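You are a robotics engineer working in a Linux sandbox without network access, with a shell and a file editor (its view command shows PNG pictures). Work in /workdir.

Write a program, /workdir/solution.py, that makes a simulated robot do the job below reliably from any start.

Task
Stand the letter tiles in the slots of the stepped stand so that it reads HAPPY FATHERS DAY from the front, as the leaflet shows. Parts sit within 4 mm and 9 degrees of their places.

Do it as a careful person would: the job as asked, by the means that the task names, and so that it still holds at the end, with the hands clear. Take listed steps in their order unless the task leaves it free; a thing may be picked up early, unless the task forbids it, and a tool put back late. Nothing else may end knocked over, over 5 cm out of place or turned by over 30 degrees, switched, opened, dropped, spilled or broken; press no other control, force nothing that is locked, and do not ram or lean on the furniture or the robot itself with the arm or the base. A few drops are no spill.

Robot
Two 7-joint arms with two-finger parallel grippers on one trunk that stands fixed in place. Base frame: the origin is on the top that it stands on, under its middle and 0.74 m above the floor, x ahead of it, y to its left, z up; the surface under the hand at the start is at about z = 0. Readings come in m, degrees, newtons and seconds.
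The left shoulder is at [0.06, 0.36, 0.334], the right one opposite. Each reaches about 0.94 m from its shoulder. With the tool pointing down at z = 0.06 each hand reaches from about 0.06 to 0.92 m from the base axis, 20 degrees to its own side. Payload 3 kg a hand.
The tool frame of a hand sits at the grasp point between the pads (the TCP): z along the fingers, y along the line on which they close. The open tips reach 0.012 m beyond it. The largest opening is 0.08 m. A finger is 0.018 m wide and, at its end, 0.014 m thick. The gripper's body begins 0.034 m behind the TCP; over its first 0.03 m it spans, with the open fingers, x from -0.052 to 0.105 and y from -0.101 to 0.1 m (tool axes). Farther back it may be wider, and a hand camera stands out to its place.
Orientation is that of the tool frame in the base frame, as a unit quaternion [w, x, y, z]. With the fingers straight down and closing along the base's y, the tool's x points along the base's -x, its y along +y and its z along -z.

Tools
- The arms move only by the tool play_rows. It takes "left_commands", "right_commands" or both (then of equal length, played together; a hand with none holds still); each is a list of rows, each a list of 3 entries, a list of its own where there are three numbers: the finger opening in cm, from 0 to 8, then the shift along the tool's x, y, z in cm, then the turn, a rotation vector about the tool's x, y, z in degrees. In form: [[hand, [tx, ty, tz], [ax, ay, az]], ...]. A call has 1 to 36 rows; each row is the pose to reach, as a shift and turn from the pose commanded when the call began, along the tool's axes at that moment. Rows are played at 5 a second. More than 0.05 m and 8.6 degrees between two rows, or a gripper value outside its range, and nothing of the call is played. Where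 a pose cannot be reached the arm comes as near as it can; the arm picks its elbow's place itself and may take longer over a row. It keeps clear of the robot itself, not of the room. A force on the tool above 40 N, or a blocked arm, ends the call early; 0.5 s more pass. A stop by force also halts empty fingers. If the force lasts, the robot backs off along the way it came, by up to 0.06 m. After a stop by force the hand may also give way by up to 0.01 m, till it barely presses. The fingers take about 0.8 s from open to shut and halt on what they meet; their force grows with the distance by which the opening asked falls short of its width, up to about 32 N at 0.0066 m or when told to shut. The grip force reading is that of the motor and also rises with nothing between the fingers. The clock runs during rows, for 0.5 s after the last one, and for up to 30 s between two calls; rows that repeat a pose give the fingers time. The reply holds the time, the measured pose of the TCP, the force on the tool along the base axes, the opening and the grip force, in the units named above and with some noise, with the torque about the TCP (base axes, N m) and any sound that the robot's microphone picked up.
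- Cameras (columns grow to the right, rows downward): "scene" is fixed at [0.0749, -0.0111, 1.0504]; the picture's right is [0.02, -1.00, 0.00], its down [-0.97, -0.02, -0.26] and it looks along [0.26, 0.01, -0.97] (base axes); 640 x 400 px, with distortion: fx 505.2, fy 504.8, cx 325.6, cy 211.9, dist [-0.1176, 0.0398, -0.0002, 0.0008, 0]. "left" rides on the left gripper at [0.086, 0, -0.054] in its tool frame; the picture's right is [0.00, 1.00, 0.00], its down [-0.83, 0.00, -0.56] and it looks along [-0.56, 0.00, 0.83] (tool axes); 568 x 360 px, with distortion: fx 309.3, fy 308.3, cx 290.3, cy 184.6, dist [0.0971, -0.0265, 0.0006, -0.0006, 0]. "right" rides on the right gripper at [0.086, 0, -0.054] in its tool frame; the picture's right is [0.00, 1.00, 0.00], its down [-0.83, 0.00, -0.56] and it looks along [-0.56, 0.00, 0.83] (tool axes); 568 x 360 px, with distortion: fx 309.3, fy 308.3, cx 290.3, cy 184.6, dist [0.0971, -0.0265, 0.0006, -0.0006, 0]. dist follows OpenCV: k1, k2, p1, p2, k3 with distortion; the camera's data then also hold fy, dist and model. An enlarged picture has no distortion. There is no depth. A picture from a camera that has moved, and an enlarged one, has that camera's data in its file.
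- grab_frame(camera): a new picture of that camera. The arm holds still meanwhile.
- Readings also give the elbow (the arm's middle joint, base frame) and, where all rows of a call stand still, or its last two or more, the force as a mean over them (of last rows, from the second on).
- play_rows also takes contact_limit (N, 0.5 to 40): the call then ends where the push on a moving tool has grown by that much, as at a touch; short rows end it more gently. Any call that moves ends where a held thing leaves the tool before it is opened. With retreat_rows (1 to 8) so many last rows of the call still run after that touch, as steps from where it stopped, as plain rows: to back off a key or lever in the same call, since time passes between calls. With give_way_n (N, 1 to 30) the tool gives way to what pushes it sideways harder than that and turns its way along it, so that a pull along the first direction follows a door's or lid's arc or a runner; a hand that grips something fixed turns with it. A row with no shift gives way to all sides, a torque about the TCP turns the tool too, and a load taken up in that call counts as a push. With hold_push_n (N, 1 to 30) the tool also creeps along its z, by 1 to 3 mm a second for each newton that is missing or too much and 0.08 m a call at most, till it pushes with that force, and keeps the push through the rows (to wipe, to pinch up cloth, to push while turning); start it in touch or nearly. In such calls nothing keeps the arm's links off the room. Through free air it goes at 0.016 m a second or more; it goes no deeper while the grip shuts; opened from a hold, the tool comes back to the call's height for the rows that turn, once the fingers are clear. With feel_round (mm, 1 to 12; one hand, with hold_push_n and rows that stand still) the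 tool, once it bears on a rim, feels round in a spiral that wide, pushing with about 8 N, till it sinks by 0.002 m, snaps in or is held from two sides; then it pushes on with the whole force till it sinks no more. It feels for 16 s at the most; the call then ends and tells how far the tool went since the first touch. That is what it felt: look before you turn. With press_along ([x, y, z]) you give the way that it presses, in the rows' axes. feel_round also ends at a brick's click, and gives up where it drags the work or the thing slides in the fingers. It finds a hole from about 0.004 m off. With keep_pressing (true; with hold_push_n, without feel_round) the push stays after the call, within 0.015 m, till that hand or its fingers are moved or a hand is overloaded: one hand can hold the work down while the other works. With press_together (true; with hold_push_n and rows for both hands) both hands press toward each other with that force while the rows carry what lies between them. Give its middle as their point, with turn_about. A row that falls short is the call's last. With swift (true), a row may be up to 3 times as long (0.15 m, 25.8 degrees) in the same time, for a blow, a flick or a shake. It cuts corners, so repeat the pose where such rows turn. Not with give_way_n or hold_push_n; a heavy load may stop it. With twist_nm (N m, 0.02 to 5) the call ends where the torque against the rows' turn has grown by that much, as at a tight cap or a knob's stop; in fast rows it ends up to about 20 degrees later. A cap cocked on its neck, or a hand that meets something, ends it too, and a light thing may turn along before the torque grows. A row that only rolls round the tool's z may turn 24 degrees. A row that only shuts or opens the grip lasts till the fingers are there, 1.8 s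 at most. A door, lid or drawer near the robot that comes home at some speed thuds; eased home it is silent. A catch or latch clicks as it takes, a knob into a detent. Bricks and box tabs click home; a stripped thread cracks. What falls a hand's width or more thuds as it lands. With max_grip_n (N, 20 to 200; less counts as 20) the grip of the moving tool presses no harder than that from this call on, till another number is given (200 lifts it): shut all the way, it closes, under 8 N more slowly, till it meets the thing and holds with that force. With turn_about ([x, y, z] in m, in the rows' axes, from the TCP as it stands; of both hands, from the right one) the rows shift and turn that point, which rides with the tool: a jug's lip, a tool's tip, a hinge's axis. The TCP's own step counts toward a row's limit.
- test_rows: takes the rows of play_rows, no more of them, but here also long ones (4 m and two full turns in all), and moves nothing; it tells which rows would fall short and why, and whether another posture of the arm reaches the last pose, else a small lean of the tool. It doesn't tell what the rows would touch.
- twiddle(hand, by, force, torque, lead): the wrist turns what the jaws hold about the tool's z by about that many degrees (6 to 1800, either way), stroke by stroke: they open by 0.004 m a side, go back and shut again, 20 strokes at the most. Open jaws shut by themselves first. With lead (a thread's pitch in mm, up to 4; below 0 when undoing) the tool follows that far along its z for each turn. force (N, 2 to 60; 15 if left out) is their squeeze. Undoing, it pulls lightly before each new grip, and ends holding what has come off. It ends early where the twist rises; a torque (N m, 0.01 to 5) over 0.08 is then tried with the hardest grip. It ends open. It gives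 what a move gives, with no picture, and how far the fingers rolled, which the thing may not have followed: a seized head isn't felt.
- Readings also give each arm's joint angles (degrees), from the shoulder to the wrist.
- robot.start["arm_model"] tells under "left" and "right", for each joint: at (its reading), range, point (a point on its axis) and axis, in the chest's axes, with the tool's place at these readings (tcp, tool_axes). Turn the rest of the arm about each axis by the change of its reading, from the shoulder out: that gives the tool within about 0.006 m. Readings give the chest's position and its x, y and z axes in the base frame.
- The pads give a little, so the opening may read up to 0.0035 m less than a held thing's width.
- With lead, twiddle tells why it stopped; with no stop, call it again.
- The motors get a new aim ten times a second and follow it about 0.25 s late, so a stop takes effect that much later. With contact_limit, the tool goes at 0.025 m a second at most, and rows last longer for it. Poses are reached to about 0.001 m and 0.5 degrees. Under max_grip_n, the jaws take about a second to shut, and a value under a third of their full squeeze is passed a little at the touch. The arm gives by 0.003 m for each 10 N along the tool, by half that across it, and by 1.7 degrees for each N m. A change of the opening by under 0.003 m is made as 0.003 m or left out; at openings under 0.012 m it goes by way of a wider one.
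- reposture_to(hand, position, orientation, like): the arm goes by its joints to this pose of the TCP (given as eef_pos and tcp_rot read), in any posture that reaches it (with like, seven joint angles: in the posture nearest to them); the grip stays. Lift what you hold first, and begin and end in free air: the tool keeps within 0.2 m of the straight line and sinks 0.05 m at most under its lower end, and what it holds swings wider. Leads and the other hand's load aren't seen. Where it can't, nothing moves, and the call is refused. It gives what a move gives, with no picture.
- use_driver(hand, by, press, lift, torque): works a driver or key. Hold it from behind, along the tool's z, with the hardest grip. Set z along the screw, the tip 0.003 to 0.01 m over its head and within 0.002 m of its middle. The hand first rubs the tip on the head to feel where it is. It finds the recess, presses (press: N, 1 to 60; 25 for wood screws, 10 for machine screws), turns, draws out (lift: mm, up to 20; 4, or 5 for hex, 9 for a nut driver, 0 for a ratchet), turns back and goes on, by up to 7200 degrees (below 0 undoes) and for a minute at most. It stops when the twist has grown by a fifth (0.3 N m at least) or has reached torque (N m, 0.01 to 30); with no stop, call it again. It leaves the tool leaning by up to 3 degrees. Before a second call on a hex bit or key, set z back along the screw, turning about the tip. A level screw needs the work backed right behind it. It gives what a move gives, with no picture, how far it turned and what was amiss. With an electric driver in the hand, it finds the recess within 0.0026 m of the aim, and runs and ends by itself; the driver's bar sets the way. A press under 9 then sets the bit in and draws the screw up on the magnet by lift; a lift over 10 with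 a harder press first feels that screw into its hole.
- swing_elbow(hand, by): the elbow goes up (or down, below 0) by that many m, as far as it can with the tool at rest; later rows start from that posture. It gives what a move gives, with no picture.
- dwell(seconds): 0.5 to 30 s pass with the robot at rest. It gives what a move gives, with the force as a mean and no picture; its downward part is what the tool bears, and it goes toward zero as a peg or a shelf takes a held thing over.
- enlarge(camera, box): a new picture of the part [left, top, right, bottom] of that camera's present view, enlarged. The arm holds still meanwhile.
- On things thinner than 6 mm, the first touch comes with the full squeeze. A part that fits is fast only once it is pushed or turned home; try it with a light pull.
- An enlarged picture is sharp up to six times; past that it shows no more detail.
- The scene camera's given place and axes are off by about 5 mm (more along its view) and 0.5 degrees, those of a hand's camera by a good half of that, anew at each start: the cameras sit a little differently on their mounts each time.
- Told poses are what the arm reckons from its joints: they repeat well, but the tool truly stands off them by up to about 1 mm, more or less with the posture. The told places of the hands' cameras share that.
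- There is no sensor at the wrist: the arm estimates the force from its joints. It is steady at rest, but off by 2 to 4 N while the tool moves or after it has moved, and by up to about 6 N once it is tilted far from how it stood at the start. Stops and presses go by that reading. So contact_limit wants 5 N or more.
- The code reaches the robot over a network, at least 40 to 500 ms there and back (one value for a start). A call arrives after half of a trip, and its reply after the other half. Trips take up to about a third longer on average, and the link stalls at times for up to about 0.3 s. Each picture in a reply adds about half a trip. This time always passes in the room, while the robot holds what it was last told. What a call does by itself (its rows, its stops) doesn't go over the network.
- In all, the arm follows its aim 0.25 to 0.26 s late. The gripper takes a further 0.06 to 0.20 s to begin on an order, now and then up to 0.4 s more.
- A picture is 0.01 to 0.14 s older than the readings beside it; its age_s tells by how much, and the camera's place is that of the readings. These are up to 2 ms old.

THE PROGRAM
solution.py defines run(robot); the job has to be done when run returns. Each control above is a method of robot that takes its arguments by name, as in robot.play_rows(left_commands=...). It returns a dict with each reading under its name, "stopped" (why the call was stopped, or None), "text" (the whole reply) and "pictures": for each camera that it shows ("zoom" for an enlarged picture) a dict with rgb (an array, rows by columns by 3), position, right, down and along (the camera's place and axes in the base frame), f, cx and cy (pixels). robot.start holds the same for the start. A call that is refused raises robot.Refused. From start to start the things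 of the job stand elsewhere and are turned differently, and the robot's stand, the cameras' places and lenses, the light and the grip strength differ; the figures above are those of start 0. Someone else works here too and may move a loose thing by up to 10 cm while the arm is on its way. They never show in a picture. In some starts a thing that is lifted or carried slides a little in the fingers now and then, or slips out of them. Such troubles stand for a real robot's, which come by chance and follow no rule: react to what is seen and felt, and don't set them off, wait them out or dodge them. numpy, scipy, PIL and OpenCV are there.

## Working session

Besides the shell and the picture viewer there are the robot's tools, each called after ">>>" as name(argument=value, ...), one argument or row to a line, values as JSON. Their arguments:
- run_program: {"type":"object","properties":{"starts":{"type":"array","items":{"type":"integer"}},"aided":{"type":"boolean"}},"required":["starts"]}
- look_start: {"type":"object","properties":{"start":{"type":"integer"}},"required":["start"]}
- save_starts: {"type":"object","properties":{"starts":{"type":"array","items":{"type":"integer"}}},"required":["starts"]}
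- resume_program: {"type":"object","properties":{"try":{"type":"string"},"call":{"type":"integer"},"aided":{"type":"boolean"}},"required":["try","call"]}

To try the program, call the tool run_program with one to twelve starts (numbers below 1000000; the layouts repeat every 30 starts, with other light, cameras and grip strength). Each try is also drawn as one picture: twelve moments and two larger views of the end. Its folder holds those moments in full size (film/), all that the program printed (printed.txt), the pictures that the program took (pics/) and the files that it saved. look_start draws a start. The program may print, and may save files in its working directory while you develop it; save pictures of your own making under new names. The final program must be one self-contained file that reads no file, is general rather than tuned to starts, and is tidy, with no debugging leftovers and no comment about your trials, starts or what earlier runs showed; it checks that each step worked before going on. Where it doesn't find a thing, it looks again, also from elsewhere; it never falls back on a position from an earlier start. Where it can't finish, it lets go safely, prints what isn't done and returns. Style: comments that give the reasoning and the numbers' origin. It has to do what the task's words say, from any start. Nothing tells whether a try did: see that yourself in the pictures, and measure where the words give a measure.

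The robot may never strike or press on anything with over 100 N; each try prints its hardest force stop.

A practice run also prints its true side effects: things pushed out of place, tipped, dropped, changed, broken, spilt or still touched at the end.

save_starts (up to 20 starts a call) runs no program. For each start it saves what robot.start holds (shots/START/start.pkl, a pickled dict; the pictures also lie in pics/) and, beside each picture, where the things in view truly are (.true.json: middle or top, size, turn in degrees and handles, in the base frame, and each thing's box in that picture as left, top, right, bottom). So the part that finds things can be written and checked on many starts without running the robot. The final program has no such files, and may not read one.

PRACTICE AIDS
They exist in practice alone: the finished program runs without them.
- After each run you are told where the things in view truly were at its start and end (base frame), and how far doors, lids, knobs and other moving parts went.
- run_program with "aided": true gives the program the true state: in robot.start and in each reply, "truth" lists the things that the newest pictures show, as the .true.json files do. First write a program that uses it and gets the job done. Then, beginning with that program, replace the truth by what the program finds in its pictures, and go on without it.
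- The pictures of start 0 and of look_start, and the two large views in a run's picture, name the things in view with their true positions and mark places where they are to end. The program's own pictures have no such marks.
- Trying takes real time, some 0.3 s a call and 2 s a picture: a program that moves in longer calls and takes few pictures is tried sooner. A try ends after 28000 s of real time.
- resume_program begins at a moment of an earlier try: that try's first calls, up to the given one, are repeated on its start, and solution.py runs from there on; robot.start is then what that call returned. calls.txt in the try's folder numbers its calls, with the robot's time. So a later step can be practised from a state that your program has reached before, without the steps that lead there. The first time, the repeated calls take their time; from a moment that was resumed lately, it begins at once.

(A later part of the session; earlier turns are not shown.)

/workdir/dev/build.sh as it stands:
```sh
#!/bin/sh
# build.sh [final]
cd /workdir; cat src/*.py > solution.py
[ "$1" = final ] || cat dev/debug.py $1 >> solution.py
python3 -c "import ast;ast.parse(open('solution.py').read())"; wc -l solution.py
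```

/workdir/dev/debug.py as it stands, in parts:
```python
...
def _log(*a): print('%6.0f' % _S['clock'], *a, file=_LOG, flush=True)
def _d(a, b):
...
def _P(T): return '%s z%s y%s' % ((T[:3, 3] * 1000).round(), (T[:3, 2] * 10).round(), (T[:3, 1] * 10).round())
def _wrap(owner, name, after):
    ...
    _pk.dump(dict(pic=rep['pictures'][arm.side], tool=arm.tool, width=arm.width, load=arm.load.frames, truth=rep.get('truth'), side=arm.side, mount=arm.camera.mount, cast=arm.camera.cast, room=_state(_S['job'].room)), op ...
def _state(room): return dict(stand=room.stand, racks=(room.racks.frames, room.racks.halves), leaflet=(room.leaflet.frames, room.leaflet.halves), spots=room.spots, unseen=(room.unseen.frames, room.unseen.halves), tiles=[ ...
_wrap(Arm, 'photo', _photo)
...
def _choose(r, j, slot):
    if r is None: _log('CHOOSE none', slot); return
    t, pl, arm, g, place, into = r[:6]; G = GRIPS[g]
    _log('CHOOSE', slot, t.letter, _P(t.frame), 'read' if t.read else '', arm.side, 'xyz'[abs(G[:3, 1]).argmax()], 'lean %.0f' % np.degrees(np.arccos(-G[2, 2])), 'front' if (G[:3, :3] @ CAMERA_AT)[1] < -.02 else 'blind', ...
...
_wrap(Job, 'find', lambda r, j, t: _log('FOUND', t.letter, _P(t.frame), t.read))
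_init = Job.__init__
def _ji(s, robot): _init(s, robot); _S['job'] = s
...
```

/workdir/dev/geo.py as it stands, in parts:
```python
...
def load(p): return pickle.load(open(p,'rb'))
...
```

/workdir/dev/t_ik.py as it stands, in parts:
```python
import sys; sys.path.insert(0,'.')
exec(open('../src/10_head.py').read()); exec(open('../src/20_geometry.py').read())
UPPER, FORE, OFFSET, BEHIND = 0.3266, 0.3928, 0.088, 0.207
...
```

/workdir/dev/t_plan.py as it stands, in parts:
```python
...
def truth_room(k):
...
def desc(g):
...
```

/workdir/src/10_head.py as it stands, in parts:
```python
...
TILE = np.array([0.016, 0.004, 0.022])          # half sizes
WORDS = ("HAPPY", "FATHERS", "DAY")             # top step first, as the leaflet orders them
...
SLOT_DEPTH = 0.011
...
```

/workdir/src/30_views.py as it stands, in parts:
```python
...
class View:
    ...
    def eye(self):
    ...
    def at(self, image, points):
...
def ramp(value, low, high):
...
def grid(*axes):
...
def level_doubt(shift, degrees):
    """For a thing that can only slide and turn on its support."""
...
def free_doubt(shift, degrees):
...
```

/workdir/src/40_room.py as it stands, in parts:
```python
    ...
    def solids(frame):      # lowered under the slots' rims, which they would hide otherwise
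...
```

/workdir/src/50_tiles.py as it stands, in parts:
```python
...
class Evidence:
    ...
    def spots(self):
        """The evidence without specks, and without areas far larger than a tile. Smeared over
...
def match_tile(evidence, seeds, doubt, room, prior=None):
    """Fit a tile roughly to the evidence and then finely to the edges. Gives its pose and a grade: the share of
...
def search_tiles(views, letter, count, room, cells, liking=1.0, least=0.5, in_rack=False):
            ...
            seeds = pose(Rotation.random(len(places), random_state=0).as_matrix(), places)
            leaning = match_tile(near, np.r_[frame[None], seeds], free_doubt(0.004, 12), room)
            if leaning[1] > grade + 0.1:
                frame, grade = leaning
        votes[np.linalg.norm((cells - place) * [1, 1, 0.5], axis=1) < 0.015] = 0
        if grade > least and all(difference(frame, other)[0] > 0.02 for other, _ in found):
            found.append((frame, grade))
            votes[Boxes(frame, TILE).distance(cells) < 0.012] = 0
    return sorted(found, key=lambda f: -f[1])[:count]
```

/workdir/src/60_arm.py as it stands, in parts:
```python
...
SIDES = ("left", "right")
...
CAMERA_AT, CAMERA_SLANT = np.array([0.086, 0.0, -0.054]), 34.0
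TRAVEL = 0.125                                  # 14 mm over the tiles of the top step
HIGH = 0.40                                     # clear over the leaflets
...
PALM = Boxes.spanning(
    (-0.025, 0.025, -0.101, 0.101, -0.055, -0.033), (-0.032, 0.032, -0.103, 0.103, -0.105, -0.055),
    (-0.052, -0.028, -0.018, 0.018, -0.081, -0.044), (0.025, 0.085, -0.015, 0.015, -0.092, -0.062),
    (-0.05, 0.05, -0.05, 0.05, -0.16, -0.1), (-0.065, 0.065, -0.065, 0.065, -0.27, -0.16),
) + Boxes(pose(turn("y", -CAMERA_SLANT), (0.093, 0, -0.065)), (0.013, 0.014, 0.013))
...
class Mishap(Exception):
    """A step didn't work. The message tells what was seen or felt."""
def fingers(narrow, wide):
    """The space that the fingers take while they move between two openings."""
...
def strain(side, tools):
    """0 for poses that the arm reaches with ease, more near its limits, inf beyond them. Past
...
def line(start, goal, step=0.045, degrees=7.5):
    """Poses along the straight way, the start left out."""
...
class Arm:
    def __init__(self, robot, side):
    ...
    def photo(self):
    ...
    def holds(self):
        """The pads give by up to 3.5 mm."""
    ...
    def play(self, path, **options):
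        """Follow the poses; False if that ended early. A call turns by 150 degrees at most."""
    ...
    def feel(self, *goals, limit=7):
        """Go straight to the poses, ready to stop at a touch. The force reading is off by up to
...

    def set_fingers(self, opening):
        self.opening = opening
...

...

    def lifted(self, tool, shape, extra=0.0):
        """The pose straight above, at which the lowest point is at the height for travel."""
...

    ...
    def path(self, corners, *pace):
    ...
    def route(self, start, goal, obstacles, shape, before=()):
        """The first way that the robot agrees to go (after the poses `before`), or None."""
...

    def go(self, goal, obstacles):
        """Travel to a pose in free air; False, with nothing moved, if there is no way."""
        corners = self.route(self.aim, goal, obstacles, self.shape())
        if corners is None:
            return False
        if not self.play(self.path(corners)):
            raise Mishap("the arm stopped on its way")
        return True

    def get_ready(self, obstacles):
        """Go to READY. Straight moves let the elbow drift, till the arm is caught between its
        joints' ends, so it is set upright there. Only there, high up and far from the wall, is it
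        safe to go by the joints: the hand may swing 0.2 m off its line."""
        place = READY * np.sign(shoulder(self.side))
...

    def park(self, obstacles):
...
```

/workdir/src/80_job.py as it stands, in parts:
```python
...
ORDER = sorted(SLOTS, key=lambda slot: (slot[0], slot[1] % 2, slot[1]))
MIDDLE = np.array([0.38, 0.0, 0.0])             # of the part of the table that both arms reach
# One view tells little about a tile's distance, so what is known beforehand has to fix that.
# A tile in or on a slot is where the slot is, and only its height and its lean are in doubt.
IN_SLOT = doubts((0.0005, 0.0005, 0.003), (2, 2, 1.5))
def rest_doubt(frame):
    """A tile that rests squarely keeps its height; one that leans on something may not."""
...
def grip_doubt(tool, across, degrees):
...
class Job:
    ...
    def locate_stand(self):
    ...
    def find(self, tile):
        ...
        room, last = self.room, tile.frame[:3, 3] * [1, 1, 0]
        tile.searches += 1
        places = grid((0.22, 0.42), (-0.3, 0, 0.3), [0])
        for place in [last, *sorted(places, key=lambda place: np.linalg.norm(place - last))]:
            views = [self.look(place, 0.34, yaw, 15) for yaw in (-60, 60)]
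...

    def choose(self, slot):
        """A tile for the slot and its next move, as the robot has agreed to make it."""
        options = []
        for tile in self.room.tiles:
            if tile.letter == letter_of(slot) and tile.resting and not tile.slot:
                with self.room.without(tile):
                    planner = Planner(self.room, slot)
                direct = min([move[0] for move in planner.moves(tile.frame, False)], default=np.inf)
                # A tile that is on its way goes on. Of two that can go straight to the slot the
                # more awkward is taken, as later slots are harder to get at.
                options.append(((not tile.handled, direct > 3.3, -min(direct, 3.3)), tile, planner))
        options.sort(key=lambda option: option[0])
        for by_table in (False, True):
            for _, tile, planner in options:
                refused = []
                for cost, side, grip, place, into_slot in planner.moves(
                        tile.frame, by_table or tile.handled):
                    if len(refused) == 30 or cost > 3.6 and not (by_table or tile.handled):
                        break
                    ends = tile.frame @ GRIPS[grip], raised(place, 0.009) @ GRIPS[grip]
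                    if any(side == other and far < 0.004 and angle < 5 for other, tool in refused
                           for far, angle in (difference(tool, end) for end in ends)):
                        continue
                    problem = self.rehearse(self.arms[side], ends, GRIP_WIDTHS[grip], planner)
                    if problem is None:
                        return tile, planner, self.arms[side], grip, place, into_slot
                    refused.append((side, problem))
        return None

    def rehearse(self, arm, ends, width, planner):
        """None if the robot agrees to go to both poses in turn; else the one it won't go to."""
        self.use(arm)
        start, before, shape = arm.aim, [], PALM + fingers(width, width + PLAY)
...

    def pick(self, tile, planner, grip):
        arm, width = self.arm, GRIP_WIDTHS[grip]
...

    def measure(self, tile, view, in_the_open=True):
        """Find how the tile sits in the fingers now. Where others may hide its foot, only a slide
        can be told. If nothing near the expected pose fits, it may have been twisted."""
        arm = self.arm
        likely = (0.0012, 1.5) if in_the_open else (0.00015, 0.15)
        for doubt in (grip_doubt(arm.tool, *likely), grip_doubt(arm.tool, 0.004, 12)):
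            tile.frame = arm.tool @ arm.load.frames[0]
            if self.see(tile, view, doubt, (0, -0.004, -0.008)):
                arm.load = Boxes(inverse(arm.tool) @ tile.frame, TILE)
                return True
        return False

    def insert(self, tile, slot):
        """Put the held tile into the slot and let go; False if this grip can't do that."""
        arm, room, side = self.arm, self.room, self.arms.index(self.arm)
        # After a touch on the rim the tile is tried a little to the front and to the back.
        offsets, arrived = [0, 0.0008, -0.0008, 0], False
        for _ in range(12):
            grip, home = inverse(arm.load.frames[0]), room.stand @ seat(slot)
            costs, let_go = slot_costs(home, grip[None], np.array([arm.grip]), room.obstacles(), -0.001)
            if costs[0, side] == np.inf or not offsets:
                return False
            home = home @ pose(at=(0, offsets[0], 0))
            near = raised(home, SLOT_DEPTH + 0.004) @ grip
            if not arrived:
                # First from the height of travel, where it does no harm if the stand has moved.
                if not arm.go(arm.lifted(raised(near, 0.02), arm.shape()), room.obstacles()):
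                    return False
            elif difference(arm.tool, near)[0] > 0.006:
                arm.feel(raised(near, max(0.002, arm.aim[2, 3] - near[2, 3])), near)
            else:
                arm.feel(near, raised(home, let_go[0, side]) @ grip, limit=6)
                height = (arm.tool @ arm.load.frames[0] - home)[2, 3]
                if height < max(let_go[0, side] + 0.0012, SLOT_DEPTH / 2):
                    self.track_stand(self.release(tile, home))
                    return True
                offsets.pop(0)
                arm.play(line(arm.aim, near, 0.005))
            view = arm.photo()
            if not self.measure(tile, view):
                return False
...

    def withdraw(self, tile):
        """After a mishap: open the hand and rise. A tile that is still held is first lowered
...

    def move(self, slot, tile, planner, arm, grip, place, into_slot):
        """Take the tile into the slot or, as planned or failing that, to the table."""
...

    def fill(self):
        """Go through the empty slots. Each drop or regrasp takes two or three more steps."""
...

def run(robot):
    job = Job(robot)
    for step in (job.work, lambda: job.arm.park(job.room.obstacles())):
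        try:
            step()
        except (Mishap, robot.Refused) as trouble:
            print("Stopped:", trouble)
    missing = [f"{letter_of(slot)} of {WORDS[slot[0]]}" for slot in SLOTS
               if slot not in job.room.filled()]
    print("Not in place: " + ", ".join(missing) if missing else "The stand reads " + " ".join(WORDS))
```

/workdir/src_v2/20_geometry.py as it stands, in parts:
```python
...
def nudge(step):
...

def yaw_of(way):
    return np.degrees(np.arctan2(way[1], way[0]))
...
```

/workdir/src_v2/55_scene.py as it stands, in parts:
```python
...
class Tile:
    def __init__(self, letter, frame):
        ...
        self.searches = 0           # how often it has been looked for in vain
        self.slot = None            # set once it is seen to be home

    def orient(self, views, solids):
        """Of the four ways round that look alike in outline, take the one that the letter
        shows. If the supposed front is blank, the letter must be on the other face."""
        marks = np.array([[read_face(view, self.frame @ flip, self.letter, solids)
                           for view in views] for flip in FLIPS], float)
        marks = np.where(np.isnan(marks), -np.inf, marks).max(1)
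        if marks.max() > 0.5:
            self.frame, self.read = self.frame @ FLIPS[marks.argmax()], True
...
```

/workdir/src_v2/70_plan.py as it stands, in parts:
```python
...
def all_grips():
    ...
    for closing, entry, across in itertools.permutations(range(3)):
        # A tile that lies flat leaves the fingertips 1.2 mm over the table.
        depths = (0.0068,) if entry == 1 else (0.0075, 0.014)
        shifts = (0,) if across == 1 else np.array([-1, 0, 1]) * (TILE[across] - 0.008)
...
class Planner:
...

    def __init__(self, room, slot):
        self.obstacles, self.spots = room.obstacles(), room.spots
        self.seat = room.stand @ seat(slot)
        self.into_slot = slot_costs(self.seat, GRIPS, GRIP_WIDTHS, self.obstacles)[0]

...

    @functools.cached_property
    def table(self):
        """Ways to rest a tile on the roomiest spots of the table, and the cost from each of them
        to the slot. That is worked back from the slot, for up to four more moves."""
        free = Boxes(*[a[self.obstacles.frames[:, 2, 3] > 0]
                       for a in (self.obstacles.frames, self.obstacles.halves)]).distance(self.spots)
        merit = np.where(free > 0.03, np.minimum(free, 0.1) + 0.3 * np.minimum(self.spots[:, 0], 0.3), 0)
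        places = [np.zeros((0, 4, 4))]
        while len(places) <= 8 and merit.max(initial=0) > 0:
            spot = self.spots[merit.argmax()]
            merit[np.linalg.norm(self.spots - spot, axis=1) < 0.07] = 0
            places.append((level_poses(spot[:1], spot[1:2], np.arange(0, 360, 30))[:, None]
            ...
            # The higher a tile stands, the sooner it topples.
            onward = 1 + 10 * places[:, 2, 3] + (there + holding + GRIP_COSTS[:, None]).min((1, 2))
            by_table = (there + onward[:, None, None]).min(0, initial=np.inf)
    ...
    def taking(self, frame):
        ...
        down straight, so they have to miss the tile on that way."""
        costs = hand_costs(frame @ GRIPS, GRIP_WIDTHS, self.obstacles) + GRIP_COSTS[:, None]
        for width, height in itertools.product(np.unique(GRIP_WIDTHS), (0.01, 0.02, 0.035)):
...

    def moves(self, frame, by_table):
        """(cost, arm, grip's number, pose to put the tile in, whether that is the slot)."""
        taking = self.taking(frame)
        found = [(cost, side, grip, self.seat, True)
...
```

```bash
cd /workdir; ls; ls runs 2>/dev/null | tail -30; cat dev/lib.py; cat dev/show.sh; cat dev/t_plan.py
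```

```text
dev
pics
runs
shots
solution.py
src
src_v2
start0
tab.py
002_start1
004_start0
005_start11
006_start0
007_start2
008_start1
008_start10
008_start3
008_start5
008_start8
008_start9
009_start0
010_start12
010_start20
010_start24
010_start36
010_start53
010_start67
011_start0
012_start0
013_start0
014_start0
014_start11
014_start5
015_start0
016_start0
import sys,glob,pickle,json,time,os
W='/workdir/'
for f in sorted(glob.glob(W+'src/*.py')):
    exec(compile(open(f).read(),f,'exec'))
np.set_printoptions(precision=3,suppress=True,linewidth=200)
if 'hand_boxes' not in globals():
    def hand_boxes(w):
        h=w/2; sp=[]
        for s in(-1,1): sp+=[(-.011,.011,s*(h-.001),s*(h+.016),-.006,.013),(-.012,.012,s*h,s*(h+.027),-.034,-.006)]
        return Boxes.spanning(*sp)
def tool_of(st,side):
    q=st[side+'_tcp_rot']; return pose(Rotation.from_quat([q[1],q[2],q[3],q[0]]).as_matrix(),st[side+'_eef_pos'])
def load_view(path,side,cam):
    d=pickle.load(open(path,'rb')); t=tool_of(d['st'],side)
    v=View(d['pic'],cam,hand_boxes(d['st'][side+'_grip_width']).moved(t)); v.tool=t; return v
def tpose(t): return pose(turn('z',t['yaw']),t['centre'])
STARTS=(12,20,24,36,53,67)
STD=[(.25,.218,'H'),(.25,.28,'Y'),(.25,.342,'A'),(.335,.218,'A'),(.335,.28,'H'),(.335,.342,'R'),(.42,.249,'D'),(.42,.311,'P'),(.25,-.208,'F'),(.25,-.27,'P'),(.25,-.332,'S'),(.335,-.239,'T'),(.335,-.301,'A'),(.42,-.239,'E'),(.42,-.301,'Y')]
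def lettered(tr):
    tiles=[t for t in tr if 'tile' in t['name']]; P=np.array([t['centre'][:2] for t in tiles]); Q=np.array([q[:2] for q in STD])
    P=P-P.mean(0)+Q.mean(0)
    return [(STD[np.linalg.norm(Q-p,axis=1).argmin()][2],tpose(t)) for p,t in zip(P,tiles)]
def draw(v,boxes,im=None,col=(0,255,255),k=1):
    if im is None: im=cv2.resize(v.rgb[...,::-1].astype(np.uint8),None,fx=k,fy=k,interpolation=cv2.INTER_CUBIC).copy()
    for f,h in zip(boxes.frames,boxes.halves):
        c=((v.project(apply(f,CORNERS*h))+.5)*k-.5).clip(-5e3,5e3)
        for i in range(8):
            for b in(1,2,4):
                if not i&b: cv2.line(im,tuple((c[i]*16).astype(int)),tuple((c[i|b]*16).astype(int)),col,1,cv2.LINE_AA,4)
    return im
def load_run(folder,n):
    d=pickle.load(open(f'{folder}/v{n:03d}.pkl','rb')); cam=Camera(); cam.mount=d['mount']; cam.cast=d['cast']
    v=View(d['pic'],cam,fingers(d['width']-.001,d['width']+.002).moved(d['tool'])); v.tool=d['tool']; v.n=n; v.d=d
    r=Room(); s=d['room']; r.stand=s['stand']; r.racks=Boxes(*s['racks']); r.leaflet=Boxes(*s['leaflet']); r.spots=s['spots']; r.unseen=Boxes(*s['unseen'])
    for t in s['tiles']:
        k=Tile(t['letter'],t['frame']); k.__dict__.update(t); r.tiles.append(k)
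    f=f'{folder}/v{n:03d}_fit.pkl'
    v.fit=pickle.load(open(f,'rb')) if os.path.exists(f) else None
    return v,r
def crop(v,frame,boxes=(),k=6,half=.032,cols=((0,255,255),(255,0,255),(0,255,0))):
    c=v.project(frame[:3,3][None])[0]; r=half*v.focal[0]/np.linalg.norm(v.eye-frame[:3,3]); k=k
    im=cv2.resize(v.rgb[...,::-1].astype(np.uint8),None,fx=k,fy=k,interpolation=cv2.INTER_CUBIC).copy()
    for b,col in zip(boxes,cols): draw(v,b,im,col,k)
    return cv2.getRectSubPix(im,(int(2*r*k),int(2*r*k)),(float(c[0]*k),float(c[1]*k)))
def sheet(ims,name,cols=3,size=480):
    ims=[cv2.resize(i,(size,size*i.shape[0]//i.shape[1]),interpolation=cv2.INTER_AREA) for i in ims]
    while len(ims)%cols: ims.append(0*ims[0])
    cv2.imwrite(name,np.vstack([np.hstack(ims[i:i+cols]) for i in range(0,len(ims),cols)]))
#!/bin/sh
# show.sh run from to : compact log
grep -v -e ' match ' runs/$1/log.txt | awk -v a=${2:-0} -v b=${3:-99999} '$1>=a && $1<=b' | sed 's/hand would fall short: //; s/(1 is at the shoulder)//; s/of the arm reaches the last pose//; s/the force on the tool//; s/  */ /g' | cut -c1-${W:-140} | awk '/test:/{n++; if(n<=2) print; next} {if(n>2) print "   ... " n " tests"; n=0; k=$0; sub(/^ *[0-9]+/,"",k); if(k!=p) print; p=k}'
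from lib import *
print(len(GRIPS))
def truth_room(k):
    f=glob.glob(W+f'shots/{k}/pics/*scene*.true.json')[0]; t=json.load(open(f)); tr=[v for v in t.values() if isinstance(v,list) and v and isinstance(v[0],dict)][0]
    room=Room(); st=[x for x in tr if 'stand' in x['name']][0]; room.stand=tpose(st); room.stand[2,3]=0
    P=np.array([x['centre'][:2] for x in tr if 'tile' in x['name']])
    sh=min([(0,0),(0,.05),(0,-.05),(0,-.1),(-.05,.05),(-.05,0),(0,.1),(-.05,-.05)],key=lambda s:np.linalg.norm(P[:,None]-s-np.array([q[:2] for q in STD]),axis=2).min(1).sum())
    room.tiles=[Tile(c,pose(turn('z',-90),(x+sh[0],y+sh[1],.027))) for x,y,c in STD]
    room.racks=Boxes([pose(at=(.335+sh[0],y+sh[1],.007)) for y in(.28,-.27)],[RACK]*2)
    room.leaflet=Boxes.spanning((-.21,.21,0,.004,0,.297)).moved(pose(turn('z',-90)@turn('x',-28),(max(.5+sh[0],STAND_BOXES.moved(room.stand).corners()[:,0].max()+.02),sh[1],0)))
    room.unseen=Boxes(); sp=grid(np.arange(.16,.5,.02),np.arange(-.4,.4,.02),[0.]); room.spots=sp
    return room
ORDER=[(r,p) for r,w in enumerate(WORDS) for p in list(range(0,len(w),2))+list(range(1,len(w),2))]
def desc(g):
    G=GRIPS[g]; return 'xyz'[abs(G[:3,1]).argmax()]+'%d'%np.degrees(np.arccos(-G[2,2]))+('f' if (G[:3,:3]@CAMERA_AT)[1]<-.02 else 'b')
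if __name__=='__main__':
  for k in map(int,sys.argv[1:]):
    room=truth_room(k); t0=time.time(); out=''
    for slot in ORDER:
        c=WORDS[slot[0]][slot[1]]; opts=[]
        for t in room.tiles:
            if t.letter==c and not t.slot:
                with room.without(t): pl=Planner(room,slot); m=pl.moves(t.frame,False)
                opts.append((m[0][0] if m else 99,t,m,pl))
        d=[o for o in opts if o[0]<3.5]; o=max(d,key=lambda o:o[0]) if d else min(opts,key=lambda o:o[0])
        t=o[1]; m=o[2] if d else o[3].moves(t.frame,True)
        out+=f' {c}:'+(f'{m[0][0]:.1f}{"lr"[m[0][1]]}{desc(m[0][2])}{"" if m[0][4] else "*"}' if m else 'NONE')
        t.frame=room.stand@seat(slot); t.slot=slot
    print(k,out,'t%.0f'%(time.time()-t0))
```

View /workdir/start0/pics/000_scene.png

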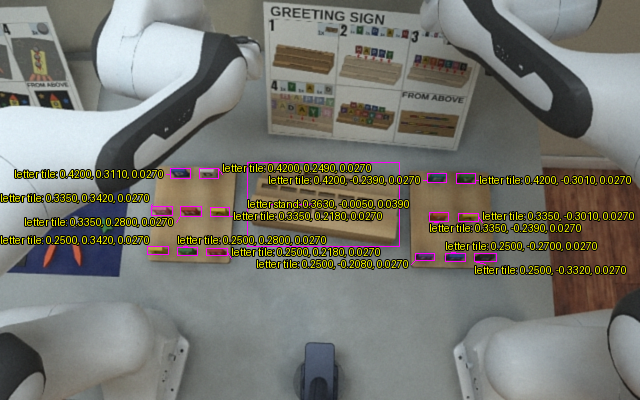

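```bash
cd /workdir && python3 - <<'EOF'
import re
def sub(path, old, new, count=1):
    s=open(path).read(); assert s.count(old)>=1, (path, old[:60]); open(path,'w').write(s.replace(old,new,count))
def between(path, a, b, new):
    s=open(path).read(); i=s.index(a); j=s.index(b,i) if b else len(s); open(path,'w').write(s[:i]+new+s[j:])

# geometry
sub('src/20_geometry.py','def yaw_of(way):','''def squared(frame, way=UP):
    """The pose turned as little as may be to have one of its axes along that way."""
    axes = np.r_[frame[:3, :3].T, -frame[:3, :3].T]
    tip = Rotation.align_vectors(way, axes[(axes @ way).argmax()])[0]
    return pose(tip.as_matrix() @ frame[:3, :3], frame[:3, 3])


def yaw_of(way):''')

# tiles: snap nearly level fits
sub('src/50_tiles.py','''            leaning = match_tile(near, np.r_[frame[None], seeds], free_doubt(0.004, 12), room)
            if leaning[1] > grade + 0.1:
                frame, grade = leaning
''','''            leaning = match_tile(near, np.r_[frame[None], seeds], free_doubt(0.004, 12), room)
            level = room.laid_down(np.repeat(squared(leaning[0])[None], 6, 0))
            frame, grade = max((frame, grade), match_tile(near, level, level_doubt(0.002, 3), room),
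                               key=lambda match: match[1])
            if leaning[1] > grade + 0.1:
                frame, grade = leaning
''')

# scene
sub('src/55_scene.py','''        self.slot = None            # set once it is seen to be home
''','''        self.slot = None            # set once it is seen to be home
        self.grip_costs = np.c_[GRIP_COSTS, GRIP_COSTS]     # for the left and the right arm

    def tire(self, grip, side):
        """A grip that has been tried costs more from now on, as do those within some 35 degrees
        of it, so that what doesn't lead on isn't repeated for ever."""
        cosines = ((GRIPS[:, :3, :3] * GRIPS[grip, :3, :3]).sum((1, 2)) - 1) / 2
        self.grip_costs[:, side] += 0.4 * ramp(cosines, 0.8, 1)
''')

# arm
sub('src/60_arm.py','''    def set_fingers(self, opening):''','''    def feel_round(self):
        """Let the held tile feel for its slot. The slot takes it from 0.6 mm off without that."""
        self.play(np.array([self.aim] * 2), hold_push_n=6, feel_round=3.5,
                  press_along=(-UP @ self.aim[:3, :3]).tolist())

    def set_fingers(self, opening):''')
sub('src/60_arm.py','''    def lifted(self, tool, shape, extra=0.0):''','''    def putting(self, frame, height=0.0):
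        """The tool's pose that holds the tile that high over a pose."""
        return raised(frame, height) @ inverse(self.load.frames[0])

    def lifted(self, tool, shape, extra=0.0):''')
between('src/60_arm.py','    def go(self, goal, obstacles):','    def get_ready','''    def go(self, goal, obstacles):
        """Travel to a pose in free air; False, with nothing moved, if there is no way. Things
        may have been moved, so the hand feels its way down from the height of travel."""
        corners = self.route(self.aim, goal, obstacles, self.shape())
        if corners is None:
            return False
        safe = self.lifted(goal, self.shape())
        if not (self.play(self.path(corners[:3] + (safe,)))
                and (np.allclose(safe, goal) or self.feel(goal))):
            raise Mishap("the arm stopped on its way")
        return True

''')

# plan
sub('src/70_plan.py','depths = (0.0068,) if entry == 1','depths = (0.005, 0.0068) if entry == 1')
sub('src/70_plan.py','# A tile that lies flat leaves the fingertips 1.2 mm over the table.','# A tile that lies flat leaves the fingertips 1.2 mm over the table at the least.')
sub('src/70_plan.py','''    def __init__(self, room, slot):
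        self.obstacles, self.spots = room.obstacles(), room.spots
        self.seat = room.stand @ seat(slot)
''','''    def __init__(self, room, tile, slot):
        with room.without(tile):
            self.obstacles = room.obstacles()
        self.room, self.tile, self.seat = room, tile, room.stand @ seat(slot)
''')
between('src/70_plan.py','        free = Boxes(*[a[self.obstacles','        places = [np.zeros((0, 4, 4))]','''        spots, merit = self.room.spots, self.roominess(self.room.spots)
''')
sub('src/70_plan.py','''            spot = self.spots[merit.argmax()]
            merit[np.linalg.norm(self.spots - spot, axis=1) < 0.07] = 0''','''            spot = spots[merit.argmax()]
            merit[np.linalg.norm(spots - spot, axis=1) < 0.07] = 0''')
sub('src/70_plan.py','''    @functools.cached_property
    def table(self):''','''    def roominess(self, spots):
        """0 within 3 cm of anything; else the more, the farther from things and from the robot."""
        above = self.obstacles.frames[:, 2, 3] > 0
        free = Boxes(self.obstacles.frames[above], self.obstacles.halves[above]).distance(spots)
        return (free > 0.03) * (np.minimum(free, 0.1) + 0.3 * np.minimum(spots[:, 0], 0.3))

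    @functools.cached_property
    def table(self):''')
sub('src/70_plan.py','(there + holding + GRIP_COSTS[:, None]).min((1, 2))','(there + holding + self.tile.grip_costs).min((1, 2))')
sub('src/70_plan.py','self.obstacles) + GRIP_COSTS[:, None]','self.obstacles) + self.tile.grip_costs')
sub('src/70_plan.py','''    def moves(self, frame, by_table):
        """(cost, arm, grip's number, pose to put the tile in, whether that is the slot)."""
        taking = self.taking(frame)''','''    def moves(self, by_table):
        """(cost, arm, grip's number, pose to put the tile in, whether that is the slot)."""
        taking = self.taking(self.tile.frame)''')
open('src/70_plan.py','a').write('''
    def shoves(self):
        """For a tile that no grip can reach: ways to drag it along with the shut fingertips on
        its top, as (arm, first tool pose, last tool pose). Short ways to where it can be gripped
        come first, then those that lead toward the middle of the table."""
        frame, shape = self.tile.frame, PALM + fingers(0, 0)
        top = frame[:3, 3] + UP / (abs(frame[2, :3]) / TILE).max()
        yaws, leans = grid(np.arange(0, 360, 15), (0, -15, 15, -30, 30, -45, 45)).T
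        rots = pointing_down(yaws, leans)
        tips = np.c_[-0.009 * np.sign(rots[:, 2, 0].round(3)), 0 * yaws, 0.012 + 0 * yaws]
        tools = pose(rots, top - (rots @ tips[..., None])[..., 0])
        body, found = Boxes(raised(frame, 0.002), TILE), []
        squeeze = min(body.gap(np.eye(4)[None], self.obstacles)[0], 0) - 0.001
        for yaw, length in grid(np.arange(0, 360, 22.5), (0.015, 0.03, 0.05, 0.08)):
            way = pose(at=np.linspace(0, length, 7)[:, None] * turn("z", yaw)[:, 0])
            if body.gap(way, self.obstacles).min() < squeeze:
                continue
            end = self.room.laid_down(np.array([squared(way[-1] @ frame)] * 2))[1]
            cost = (min(self.taking(end).min(), 6) + 10 * length
                    + 15 * np.linalg.norm(end[:2, 3] - MIDDLE[:2]) * np.isinf(self.taking(end).min()))
            gap = shape.gap((way[:, None] @ tools).reshape(-1, 4, 4), self.obstacles, 0.006)
            gap = gap.reshape(len(way), -1).min(0)
            for number, side in enumerate(SIDES):
                costs = (cost + strain(side, tools) + strain(side, way[-1] @ tools) + (leans / 45) ** 2
                         + np.where(gap > 0.001, ramp(gap, 0.006, 0.001), np.inf))
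                found += [(costs[k], number, tools[k], way[-1] @ tools[k])
                          for k in np.argsort(costs)[:2] if costs[k] < np.inf]
        return [shove[1:] for shove in sorted(found, key=lambda shove: shove[0])]
''')
EOF
python3 -c "import mujoco" 2>&1 | tail -1
```

```text
(no output)
```

```bash
cd /workdir && python3 -c "import mujoco; print(mujoco.__version__)"; echo rc $?; wc -l src/*.py
```

```text
3.10.0
rc 0
   37 src/10_head.py
  150 src/20_geometry.py
  215 src/30_views.py
  158 src/40_room.py
  205 src/50_tiles.py
   97 src/55_scene.py
  249 src/60_arm.py
  161 src/70_plan.py
  448 src/80_job.py
 1720 total
```

```bash
cd /workdir && python3 - <<'EOF'
def sub(path, old, new, count=1):
    s=open(path).read(); assert s.count(old)>=1, (path, old[:60]); open(path,'w').write(s.replace(old,new,count))
def between(path, a, b, new):
    s=open(path).read(); i=s.index(a); j=s.index(b,i) if b else len(s); open(path,'w').write(s[:i]+new+s[j:])
J='src/80_job.py'
sub(J,'''MIDDLE = np.array([0.38, 0.0, 0.0])             # of the part of the table that both arms reach
''','')
sub('src/60_arm.py','''TRAVEL = 0.125 ''','''MIDDLE = np.array([0.38, 0.0, 0.0])             # of the part of the table that both arms reach
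TRAVEL = 0.125 ''')
sub(J,'''        tile.searches += 1
        places =''','''        tile.searches += 1
        self.locate_stand()     # what has moved the tile may have moved that too
        places =''')
between(J,'    def choose(self, slot):','    def rehearse','''    def choose(self, slot):
        """The planner of a tile for the slot, and its next move as the robot has agreed to make
        it. The move is None if no grip reaches the tile."""
        tiles = [tile for tile in self.room.tiles
                 if tile.letter == letter_of(slot) and tile.resting and not tile.slot]
        # A tile that is on its way goes on. Of two that can go straight to the slot the more
        # awkward is taken, as later slots are harder to get at.
        planners = [Planner(self.room, tile, slot)
                    for tile in [tile for tile in tiles if tile.handled] or tiles]
        direct = {p: min([move[0] for move in p.moves(False)], default=np.inf) for p in planners}
        planners.sort(key=lambda p: (direct[p] > 3.3, -min(direct[p], 3.3)))
        for by_table, planner in itertools.product((False, True), planners):
            tile, refused = planner.tile, []
            if tile.handled and not by_table:
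                continue
            for cost, side, grip, place, into_slot in planner.moves(by_table):
                if len(refused) == 30 or cost > 3.6 and not by_table:
                    break
                ends = tile.frame @ GRIPS[grip], raised(place, 0.009) @ GRIPS[grip]
                if any(side == other and far < 0.004 and angle < 5 for other, tool in refused
                       for far, angle in (difference(tool, end) for end in ends)):
                    continue
                problem = self.rehearse(self.arms[side], ends, GRIP_WIDTHS[grip], planner)
                if problem is None:
                    tile.tire(grip, side)
                    return planner, (grip, place, into_slot)
                if into_slot and problem is ends[1]:
                    tile.tire(grip, side)
                refused.append((side, problem))
        return planners[0] if planners else None, None

''')
between(J,'    def pick(self, tile, planner, grip):','    def measure(','''    def pick(self, planner, grip):
        arm, tile, width = self.arm, planner.tile, GRIP_WIDTHS[grip]
        arm.opening = width + PLAY
        if not arm.go(raised(tile.frame @ GRIPS[grip], 0.06), self.room.obstacles()):
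            raise Mishap(f"the hand can't get over the {tile.letter}")
        before = tile.frame
        if not self.see(tile, arm.photo(), rest_doubt(before)):
            tile.resting = False
            raise Mishap(f"the {tile.letter} isn't where it was")
        tool = tile.frame @ GRIPS[grip]
        costs = hand_costs(tool[None], np.array([width]), planner.obstacles, -0.0005)
        if difference(before, tile.frame)[1] > 90 or np.isinf(costs).all():
            raise Mishap(f"the {tile.letter} needs another grip")
        tile.resting, tile.handled = False, True
        if not arm.feel(raised(tool, 0.055), tool):
            raise Mishap(f"the hand met something on its way to the {tile.letter}")
        arm.set_fingers(0)
        arm.grip = width
        if not arm.holds():
            arm.grip = None
            raise Mishap(f"the fingers closed to {1000 * arm.width:.0f} mm on the {tile.letter}")
        # The fingers push the tile to their middle and square to their pads.
        held = squared(inverse(arm.tool) @ tile.frame, np.eye(3)[1])
        arm.load = Boxes(pose(held[:3, :3], held[:3, 3] * [1, 0, 1]), TILE)
        return arm.feel(raised(arm.aim, 0.012), limit=15)

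''')
between(J,'    def measure(','    def withdraw(','''    def measure(self, tile, view, in_the_open=True):
        """Find how the tile sits in the fingers now. Where others may hide its foot, only a slide
        can be told. If nothing near the expected pose fits, it may have been twisted; if nothing
        fits at all, the fingers still tell that it is there, and it is left to the touch."""
        arm = self.arm
        likely = (0.0012, 1.5) if in_the_open else (0.00015, 0.15)
        for doubt in (grip_doubt(arm.tool, *likely), grip_doubt(arm.tool, 0.004, 12)):
            tile.frame = arm.tool @ arm.load.frames[0]
            if self.see(tile, view, doubt, (0, -0.004, -0.008)):
                arm.load = Boxes(inverse(arm.tool) @ tile.frame, TILE)
                return

    def insert(self, tile, slot):
        """Put the held tile into the slot and let go; False if this grip can't do that."""
        arm, room, side = self.arm, self.room, self.arms.index(self.arm)

        def over(height):
            return arm.putting(room.stand @ seat(slot), height)

        def height():
            return (arm.tool @ arm.load.frames[0] - room.stand @ seat(slot))[2, 3]

        def take_aim(in_the_open):
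            view = arm.photo()
            self.measure(tile, view, in_the_open)
            return self.track_stand(view)

        def let_go_height():
            costs, heights = slot_costs(room.stand @ seat(slot), inverse(arm.load.frames),
                                        np.array([arm.grip]), room.obstacles(), -0.001)
            return heights[0, side] if costs[0, side] < np.inf else None

        near = SLOT_DEPTH + 0.004
        for _ in range(4):
            # First from the height of travel, where it does no harm if the stand has moved.
            if not arm.go(arm.lifted(over(0.035), arm.shape()), room.obstacles()):
                return False
            if not take_aim(True):
                self.locate_stand()
                continue
            if let_go_height() is None:
                return False
            if not (arm.feel(arm.lifted(over(0.035), arm.shape()), over(near)) and take_aim(False)):
                continue
            let_go = let_go_height()
            if let_go is None:
                return False
            arm.feel(over(near), over(let_go), limit=6)
            # The height is known to about 1 mm. Half the slot's depth is well past its chamfer.
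            if height() > max(let_go + 0.0008, SLOT_DEPTH / 2):
                arm.feel_round()
            if height() < max(let_go + 0.0015, SLOT_DEPTH / 2):
                view = self.release(tile, room.stand @ seat(slot))
                self.track_stand(view)
                tile.frame = room.stand @ seat(slot)
                self.confirm(tile, view, IN_SLOT, (0, 0.005))
                return True
            arm.play(line(arm.aim, raised(arm.aim, near), 0.005))
        return False

    def set_down(self, tile, places):
        """Stand or lay the held tile on the first of these places that the arm can get to."""
        arm, obstacles = self.arm, self.room.obstacles()
        for _ in range(2):
            for place in places:
                if (arm.route(arm.aim, arm.putting(place), obstacles, arm.shape())
                        and arm.go(arm.putting(place, 0.03), obstacles)):
                    self.measure(tile, arm.photo())
                    arm.feel(arm.putting(place, 0.02), arm.putting(place, -0.0005), limit=6)
                    self.confirm(tile, self.release(tile, place), rest_doubt(place))
                    return
            arm.get_ready(obstacles)
        raise Mishap(f"there is no place to set the {tile.letter} down")

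    def release(self, tile, place):
        """Let go and back off, slowly at first; gives a view from there."""
        arm = self.arm
        width, arm.grip, arm.load = arm.grip, None, Boxes()
        tile.frame, tile.resting = place, True
        arm.set_fingers(width + PLAY)
        arm.play(np.r_[line(arm.aim, raised(arm.aim, 0.02), 0.01), [raised(arm.aim, 0.06)]])
        return arm.photo()

    def confirm(self, tile, view, doubt, lifts=(0,)):
        tile.resting = self.see(tile, view, doubt, lifts)
        if not tile.resting:
            raise Mishap(f"the {tile.letter} didn't stay where it was put")

''')
between(J,'    def move(self, slot','    def fill(self)','''    def move(self, slot, planner, grip, place, into_slot):
        """Take the tile into the slot or, as planned or failing that, to the table."""
        arm, tile, origin = self.arm, planner.tile, planner.tile.frame
        if not self.pick(planner, grip):
            raise Mishap(f"the {tile.letter} is caught")
        if into_slot and self.insert(tile, slot):
            return
        places = (Planner(self.room, tile, slot) if into_slot else planner).table_places(
            self.arms.index(arm), inverse(arm.load.frames[0]), arm.grip)
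        self.set_down(tile, [place] * (not into_slot) + [*places[:20], origin])

    def shove(self, planner):
        """Drag a tile that no grip reaches to a roomier place; False if that can't be done."""
        tile = planner.tile
        for side, first, last in planner.shoves()[:30]:
            if self.rehearse(self.arms[side], (first, last), 0, planner) is None:
                break
        else:
            return False
        arm = self.arm
        arm.opening = 0
        if not arm.go(raised(first, 0.03), self.room.obstacles()):
            return False
        tile.resting = False
        if arm.feel(raised(first, -0.005), limit=5):
            raise Mishap(f"the fingertips didn't touch the {tile.letter}")
        # A millimetre further the fingertips press with some 3 N.
        arm.feel(last @ inverse(first) @ raised(arm.aim, -0.001), limit=12)
        tile.frame = last @ inverse(first) @ tile.frame
        self.withdraw(tile)
        return True

    def advance(self, slot):
        """Take one step toward filling the slot; False if there is none."""
        # A lost tile is an unknown obstacle, so it comes first whatever its letter.
        tile = next((t for t in self.room.tiles if not t.resting and t.searches < 2), None)
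        if tile:
            self.find(tile)
        else:
            planner, move = self.choose(slot)
            if planner is None:
                return False
            tile = planner.tile
            try:
                if move is None:
                    return tile.handled and self.shove(planner)
                self.move(slot, planner, *move)
            except (Mishap, self.robot.Refused):
                self.withdraw(tile)
                raise
        self.claim(tile)
        return True

''')
between(J,'def run(robot):',None,'''def run(robot):
    job = Job(robot)
    for step in (job.work, job.stand_back):
        try:
            step()
        except (Mishap, robot.Refused) as trouble:
            print("Stopped:", trouble)
    missing = [f"{letter_of(slot)} of {WORDS[slot[0]]}" for slot in SLOTS
               if slot not in job.room.filled()]
    print("Not in place: " + ", ".join(missing) if missing else "The stand reads " + " ".join(WORDS))
''')
sub(J,'''                return


def run''','''                return

    def stand_back(self):
        for arm in sorted(self.arms, key=lambda arm: arm is not self.arm):
            if not arm.parked:
                arm.park(self.room.obstacles())


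def run''')
sub('dev/debug.py','''    if r is None: _log('CHOOSE none', slot); return
    t, pl, arm, g, place, into = r[:6]; G = GRIPS[g]''','''    if r[1] is None: _log('CHOOSE none', slot, r[0] and _P(r[0].tile.frame)); return
    t, arm, (g, place, into) = r[0].tile, j.arm, r[1]; G = GRIPS[g]''')
sub('dev/debug.py',"tiles=[dict(vars(t)) for t in room.tiles]","tiles=[{k: v for k, v in vars(t).items() if k != 'grip_costs'} for t in room.tiles]")
sub('dev/debug.py',"_init = Job.__init__","""_wrap(Job, 'shove', lambda r, j, p: _log('SHOVE', r, _P(p.tile.frame)))
_wrap(Arm, 'feel_round', lambda r, a: _log('  felt round'))
_rel = Job.release
def _release(j, tile, place): _log('  release', _d(place, j.arm.tool @ j.arm.load.frames[0])); return _rel(j, tile, place)
Job.release = _release
_init = Job.__init__""")
EOF
sed -n '/def withdraw/,/def move/p' src/80_job.py; sh dev/build.sh
```

```text
    def withdraw(self, tile):
        """After a mishap: open the hand and rise. A tile that is still held is first lowered
        till it touches something."""
        arm = self.arm
        with contextlib.suppress(Mishap):
            if arm.grip:
                arm.feel(raised(arm.aim, -arm.shape().moved(arm.aim).corners()[:, 2].min()), limit=6)
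        if len(arm.load.frames):
            tile.frame = arm.tool @ arm.load.frames[0]
        arm.grip, arm.load = None, Boxes()
        arm.set_fingers(min(0.08, max(arm.opening, arm.width + PLAY)))
        arm.play(line(arm.aim, arm.lifted(arm.aim, arm.shape()), 0.02))

    def move(self, slot, planner, grip, place, into_slot):
1826 solution.py
```

```bash
cd /workdir && python3 - <<'EOF'
def sub(path, old, new, count=1):
    s=open(path).read(); assert s.count(old)>=1, (path, old[:60]); open(path,'w').write(s.replace(old,new,count))
J='src/80_job.py'
sub(J,'''        arm.set_fingers(min(0.08, max(arm.opening, arm.width + PLAY)))
''','''        if arm.opening == 0:
            arm.set_fingers(min(0.08, arm.width + PLAY))
''')
sub(J,'''        tile.frame = last @ inverse(first) @ tile.frame
        self.withdraw(tile)
''','''        tile.frame = last @ inverse(first) @ tile.frame
        arm.play(line(arm.aim, arm.lifted(arm.aim, arm.shape()), 0.02))
''')
sub(J,'''        if into_slot and self.insert(tile, slot):
            return
''','''        try:
            if into_slot and self.insert(tile, slot):
                return
        except Mishap:
            if not arm.grip:
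                raise
''')
EOF
cat > dev/t_drop.py <<'EOF'
# my own box model: where do dropped tiles come to rest, and can the planner reach them?
from t_plan import *
import mujoco
def box(f,h,extra=''):
    x,y,z,w=Rotation.from_matrix(f[:3,:3]).as_quat()
    return '<geom type="box" pos="%f %f %f" quat="%f %f %f %f" size="%f %f %f" %s/>'%(*f[:3,3],w,x,y,z,*h,extra)
def drop(room,frame,vel,rng):
    s=room.solids()
    xml='<mujoco><option timestep="0.001"/><default><geom friction="0.6"/></default><worldbody><geom type="plane" size="2 2 .1"/>'+''.join(box(f,h) for f,h in zip(s.frames,s.halves))+'<body><freejoint/>'+box(np.eye(4),TILE,'density="700"')+'</body></worldbody></mujoco>'
    m=mujoco.MjModel.from_xml_string(xml); d=mujoco.MjData(m)
    x,y,z,w=Rotation.from_matrix(frame[:3,:3]).as_quat(); d.qpos[:]=[*frame[:3,3],w,x,y,z]; d.qvel[:3]=vel; d.qvel[3:]=rng.normal(size=3)*2
    mujoco.mj_step(m,d,2000); w,x,y,z=d.qpos[3:]
    return pose(Rotation.from_quat([x,y,z,w]).as_matrix(),d.qpos[:3].copy())
def case(seed):
    rng=np.random.default_rng(seed); room=truth_room(seed%30); n=rng.integers(15)
    for slot in ORDER[:n+1]:
        t=[t for t in room.tiles if t.letter==letter_of(slot) and not t.slot][0]
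        if slot!=ORDER[n]: t.frame=room.stand@seat(slot); t.slot=slot
    a,b=t.frame,room.stand@seat(slot); u=np.clip(rng.uniform(-.15,1.3),0,1)
    f=a@nudge(u*step_of(inverse(a)@b)); f[2,3]=.147; way=(b-a)[:3,3]*[1,1,0]
    t.resting=False; t.frame=drop(room,f,way/np.linalg.norm(way)*.18*(0<u<1),rng); t.resting=t.handled=True
    return room,t,slot
if __name__=='__main__':
  for seed in range(int(sys.argv[1]),int(sys.argv[2])):
    room,t,slot=case(seed); t0=time.time(); pl=Planner(room,t,slot); m=pl.moves(True)
    tilt=np.degrees(np.arccos(abs(t.frame[2,:3]).max()))
    out='%d %s z%.0f %s tilt%.0f'%(seed,slot,t.frame[2,3]*1000,'xyz'[abs(t.frame[2,:3]).argmax()],tilt)
    if m: out+=' move %.1f %s n%d'%(m[0][0],desc(m[0][2]),len({(a[1],a[2]) for a in m}))
    else:
        tk=pl.taking(t.frame).min(); sh=pl.shoves(); out+=' NONE take %.1f shoves %d'%(tk,len(sh))
        if sh:
            end=room.laid_down(np.array([squared(sh[0][2]@inverse(sh[0][1])@t.frame)]*2))[1]
            out+=' len %.0f then %.1f'%(1000*difference(sh[0][1],sh[0][2])[0],pl.taking(end).min())
    print(out,'t%.0f'%(time.time()-t0),flush=True)
EOF
sh dev/build.sh; cd dev; timeout 200 python3 t_drop.py 0 6; (nohup nice python3 t_drop.py 6 200 > /tmp/drop1.txt 2>&1 &)
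```

```text
1831 solution.py
1232
0 (2, 0) z20 z tilt34 move 3.7 x45f n16 t9
1 (1, 4) z72 z tilt0 move 1.2 x0f n165 t8
2 (2, 0) z22 z tilt0 move 9.1 y180b n35 t9
3 (2, 0) z22 z tilt0 move 1.2 x0f n38 t10
4 (1, 3) z26 y tilt0 move 6.9 x80f n13 t9
5 (1, 3) z72 z tilt0 move 1.8 y0b n139 t10
```

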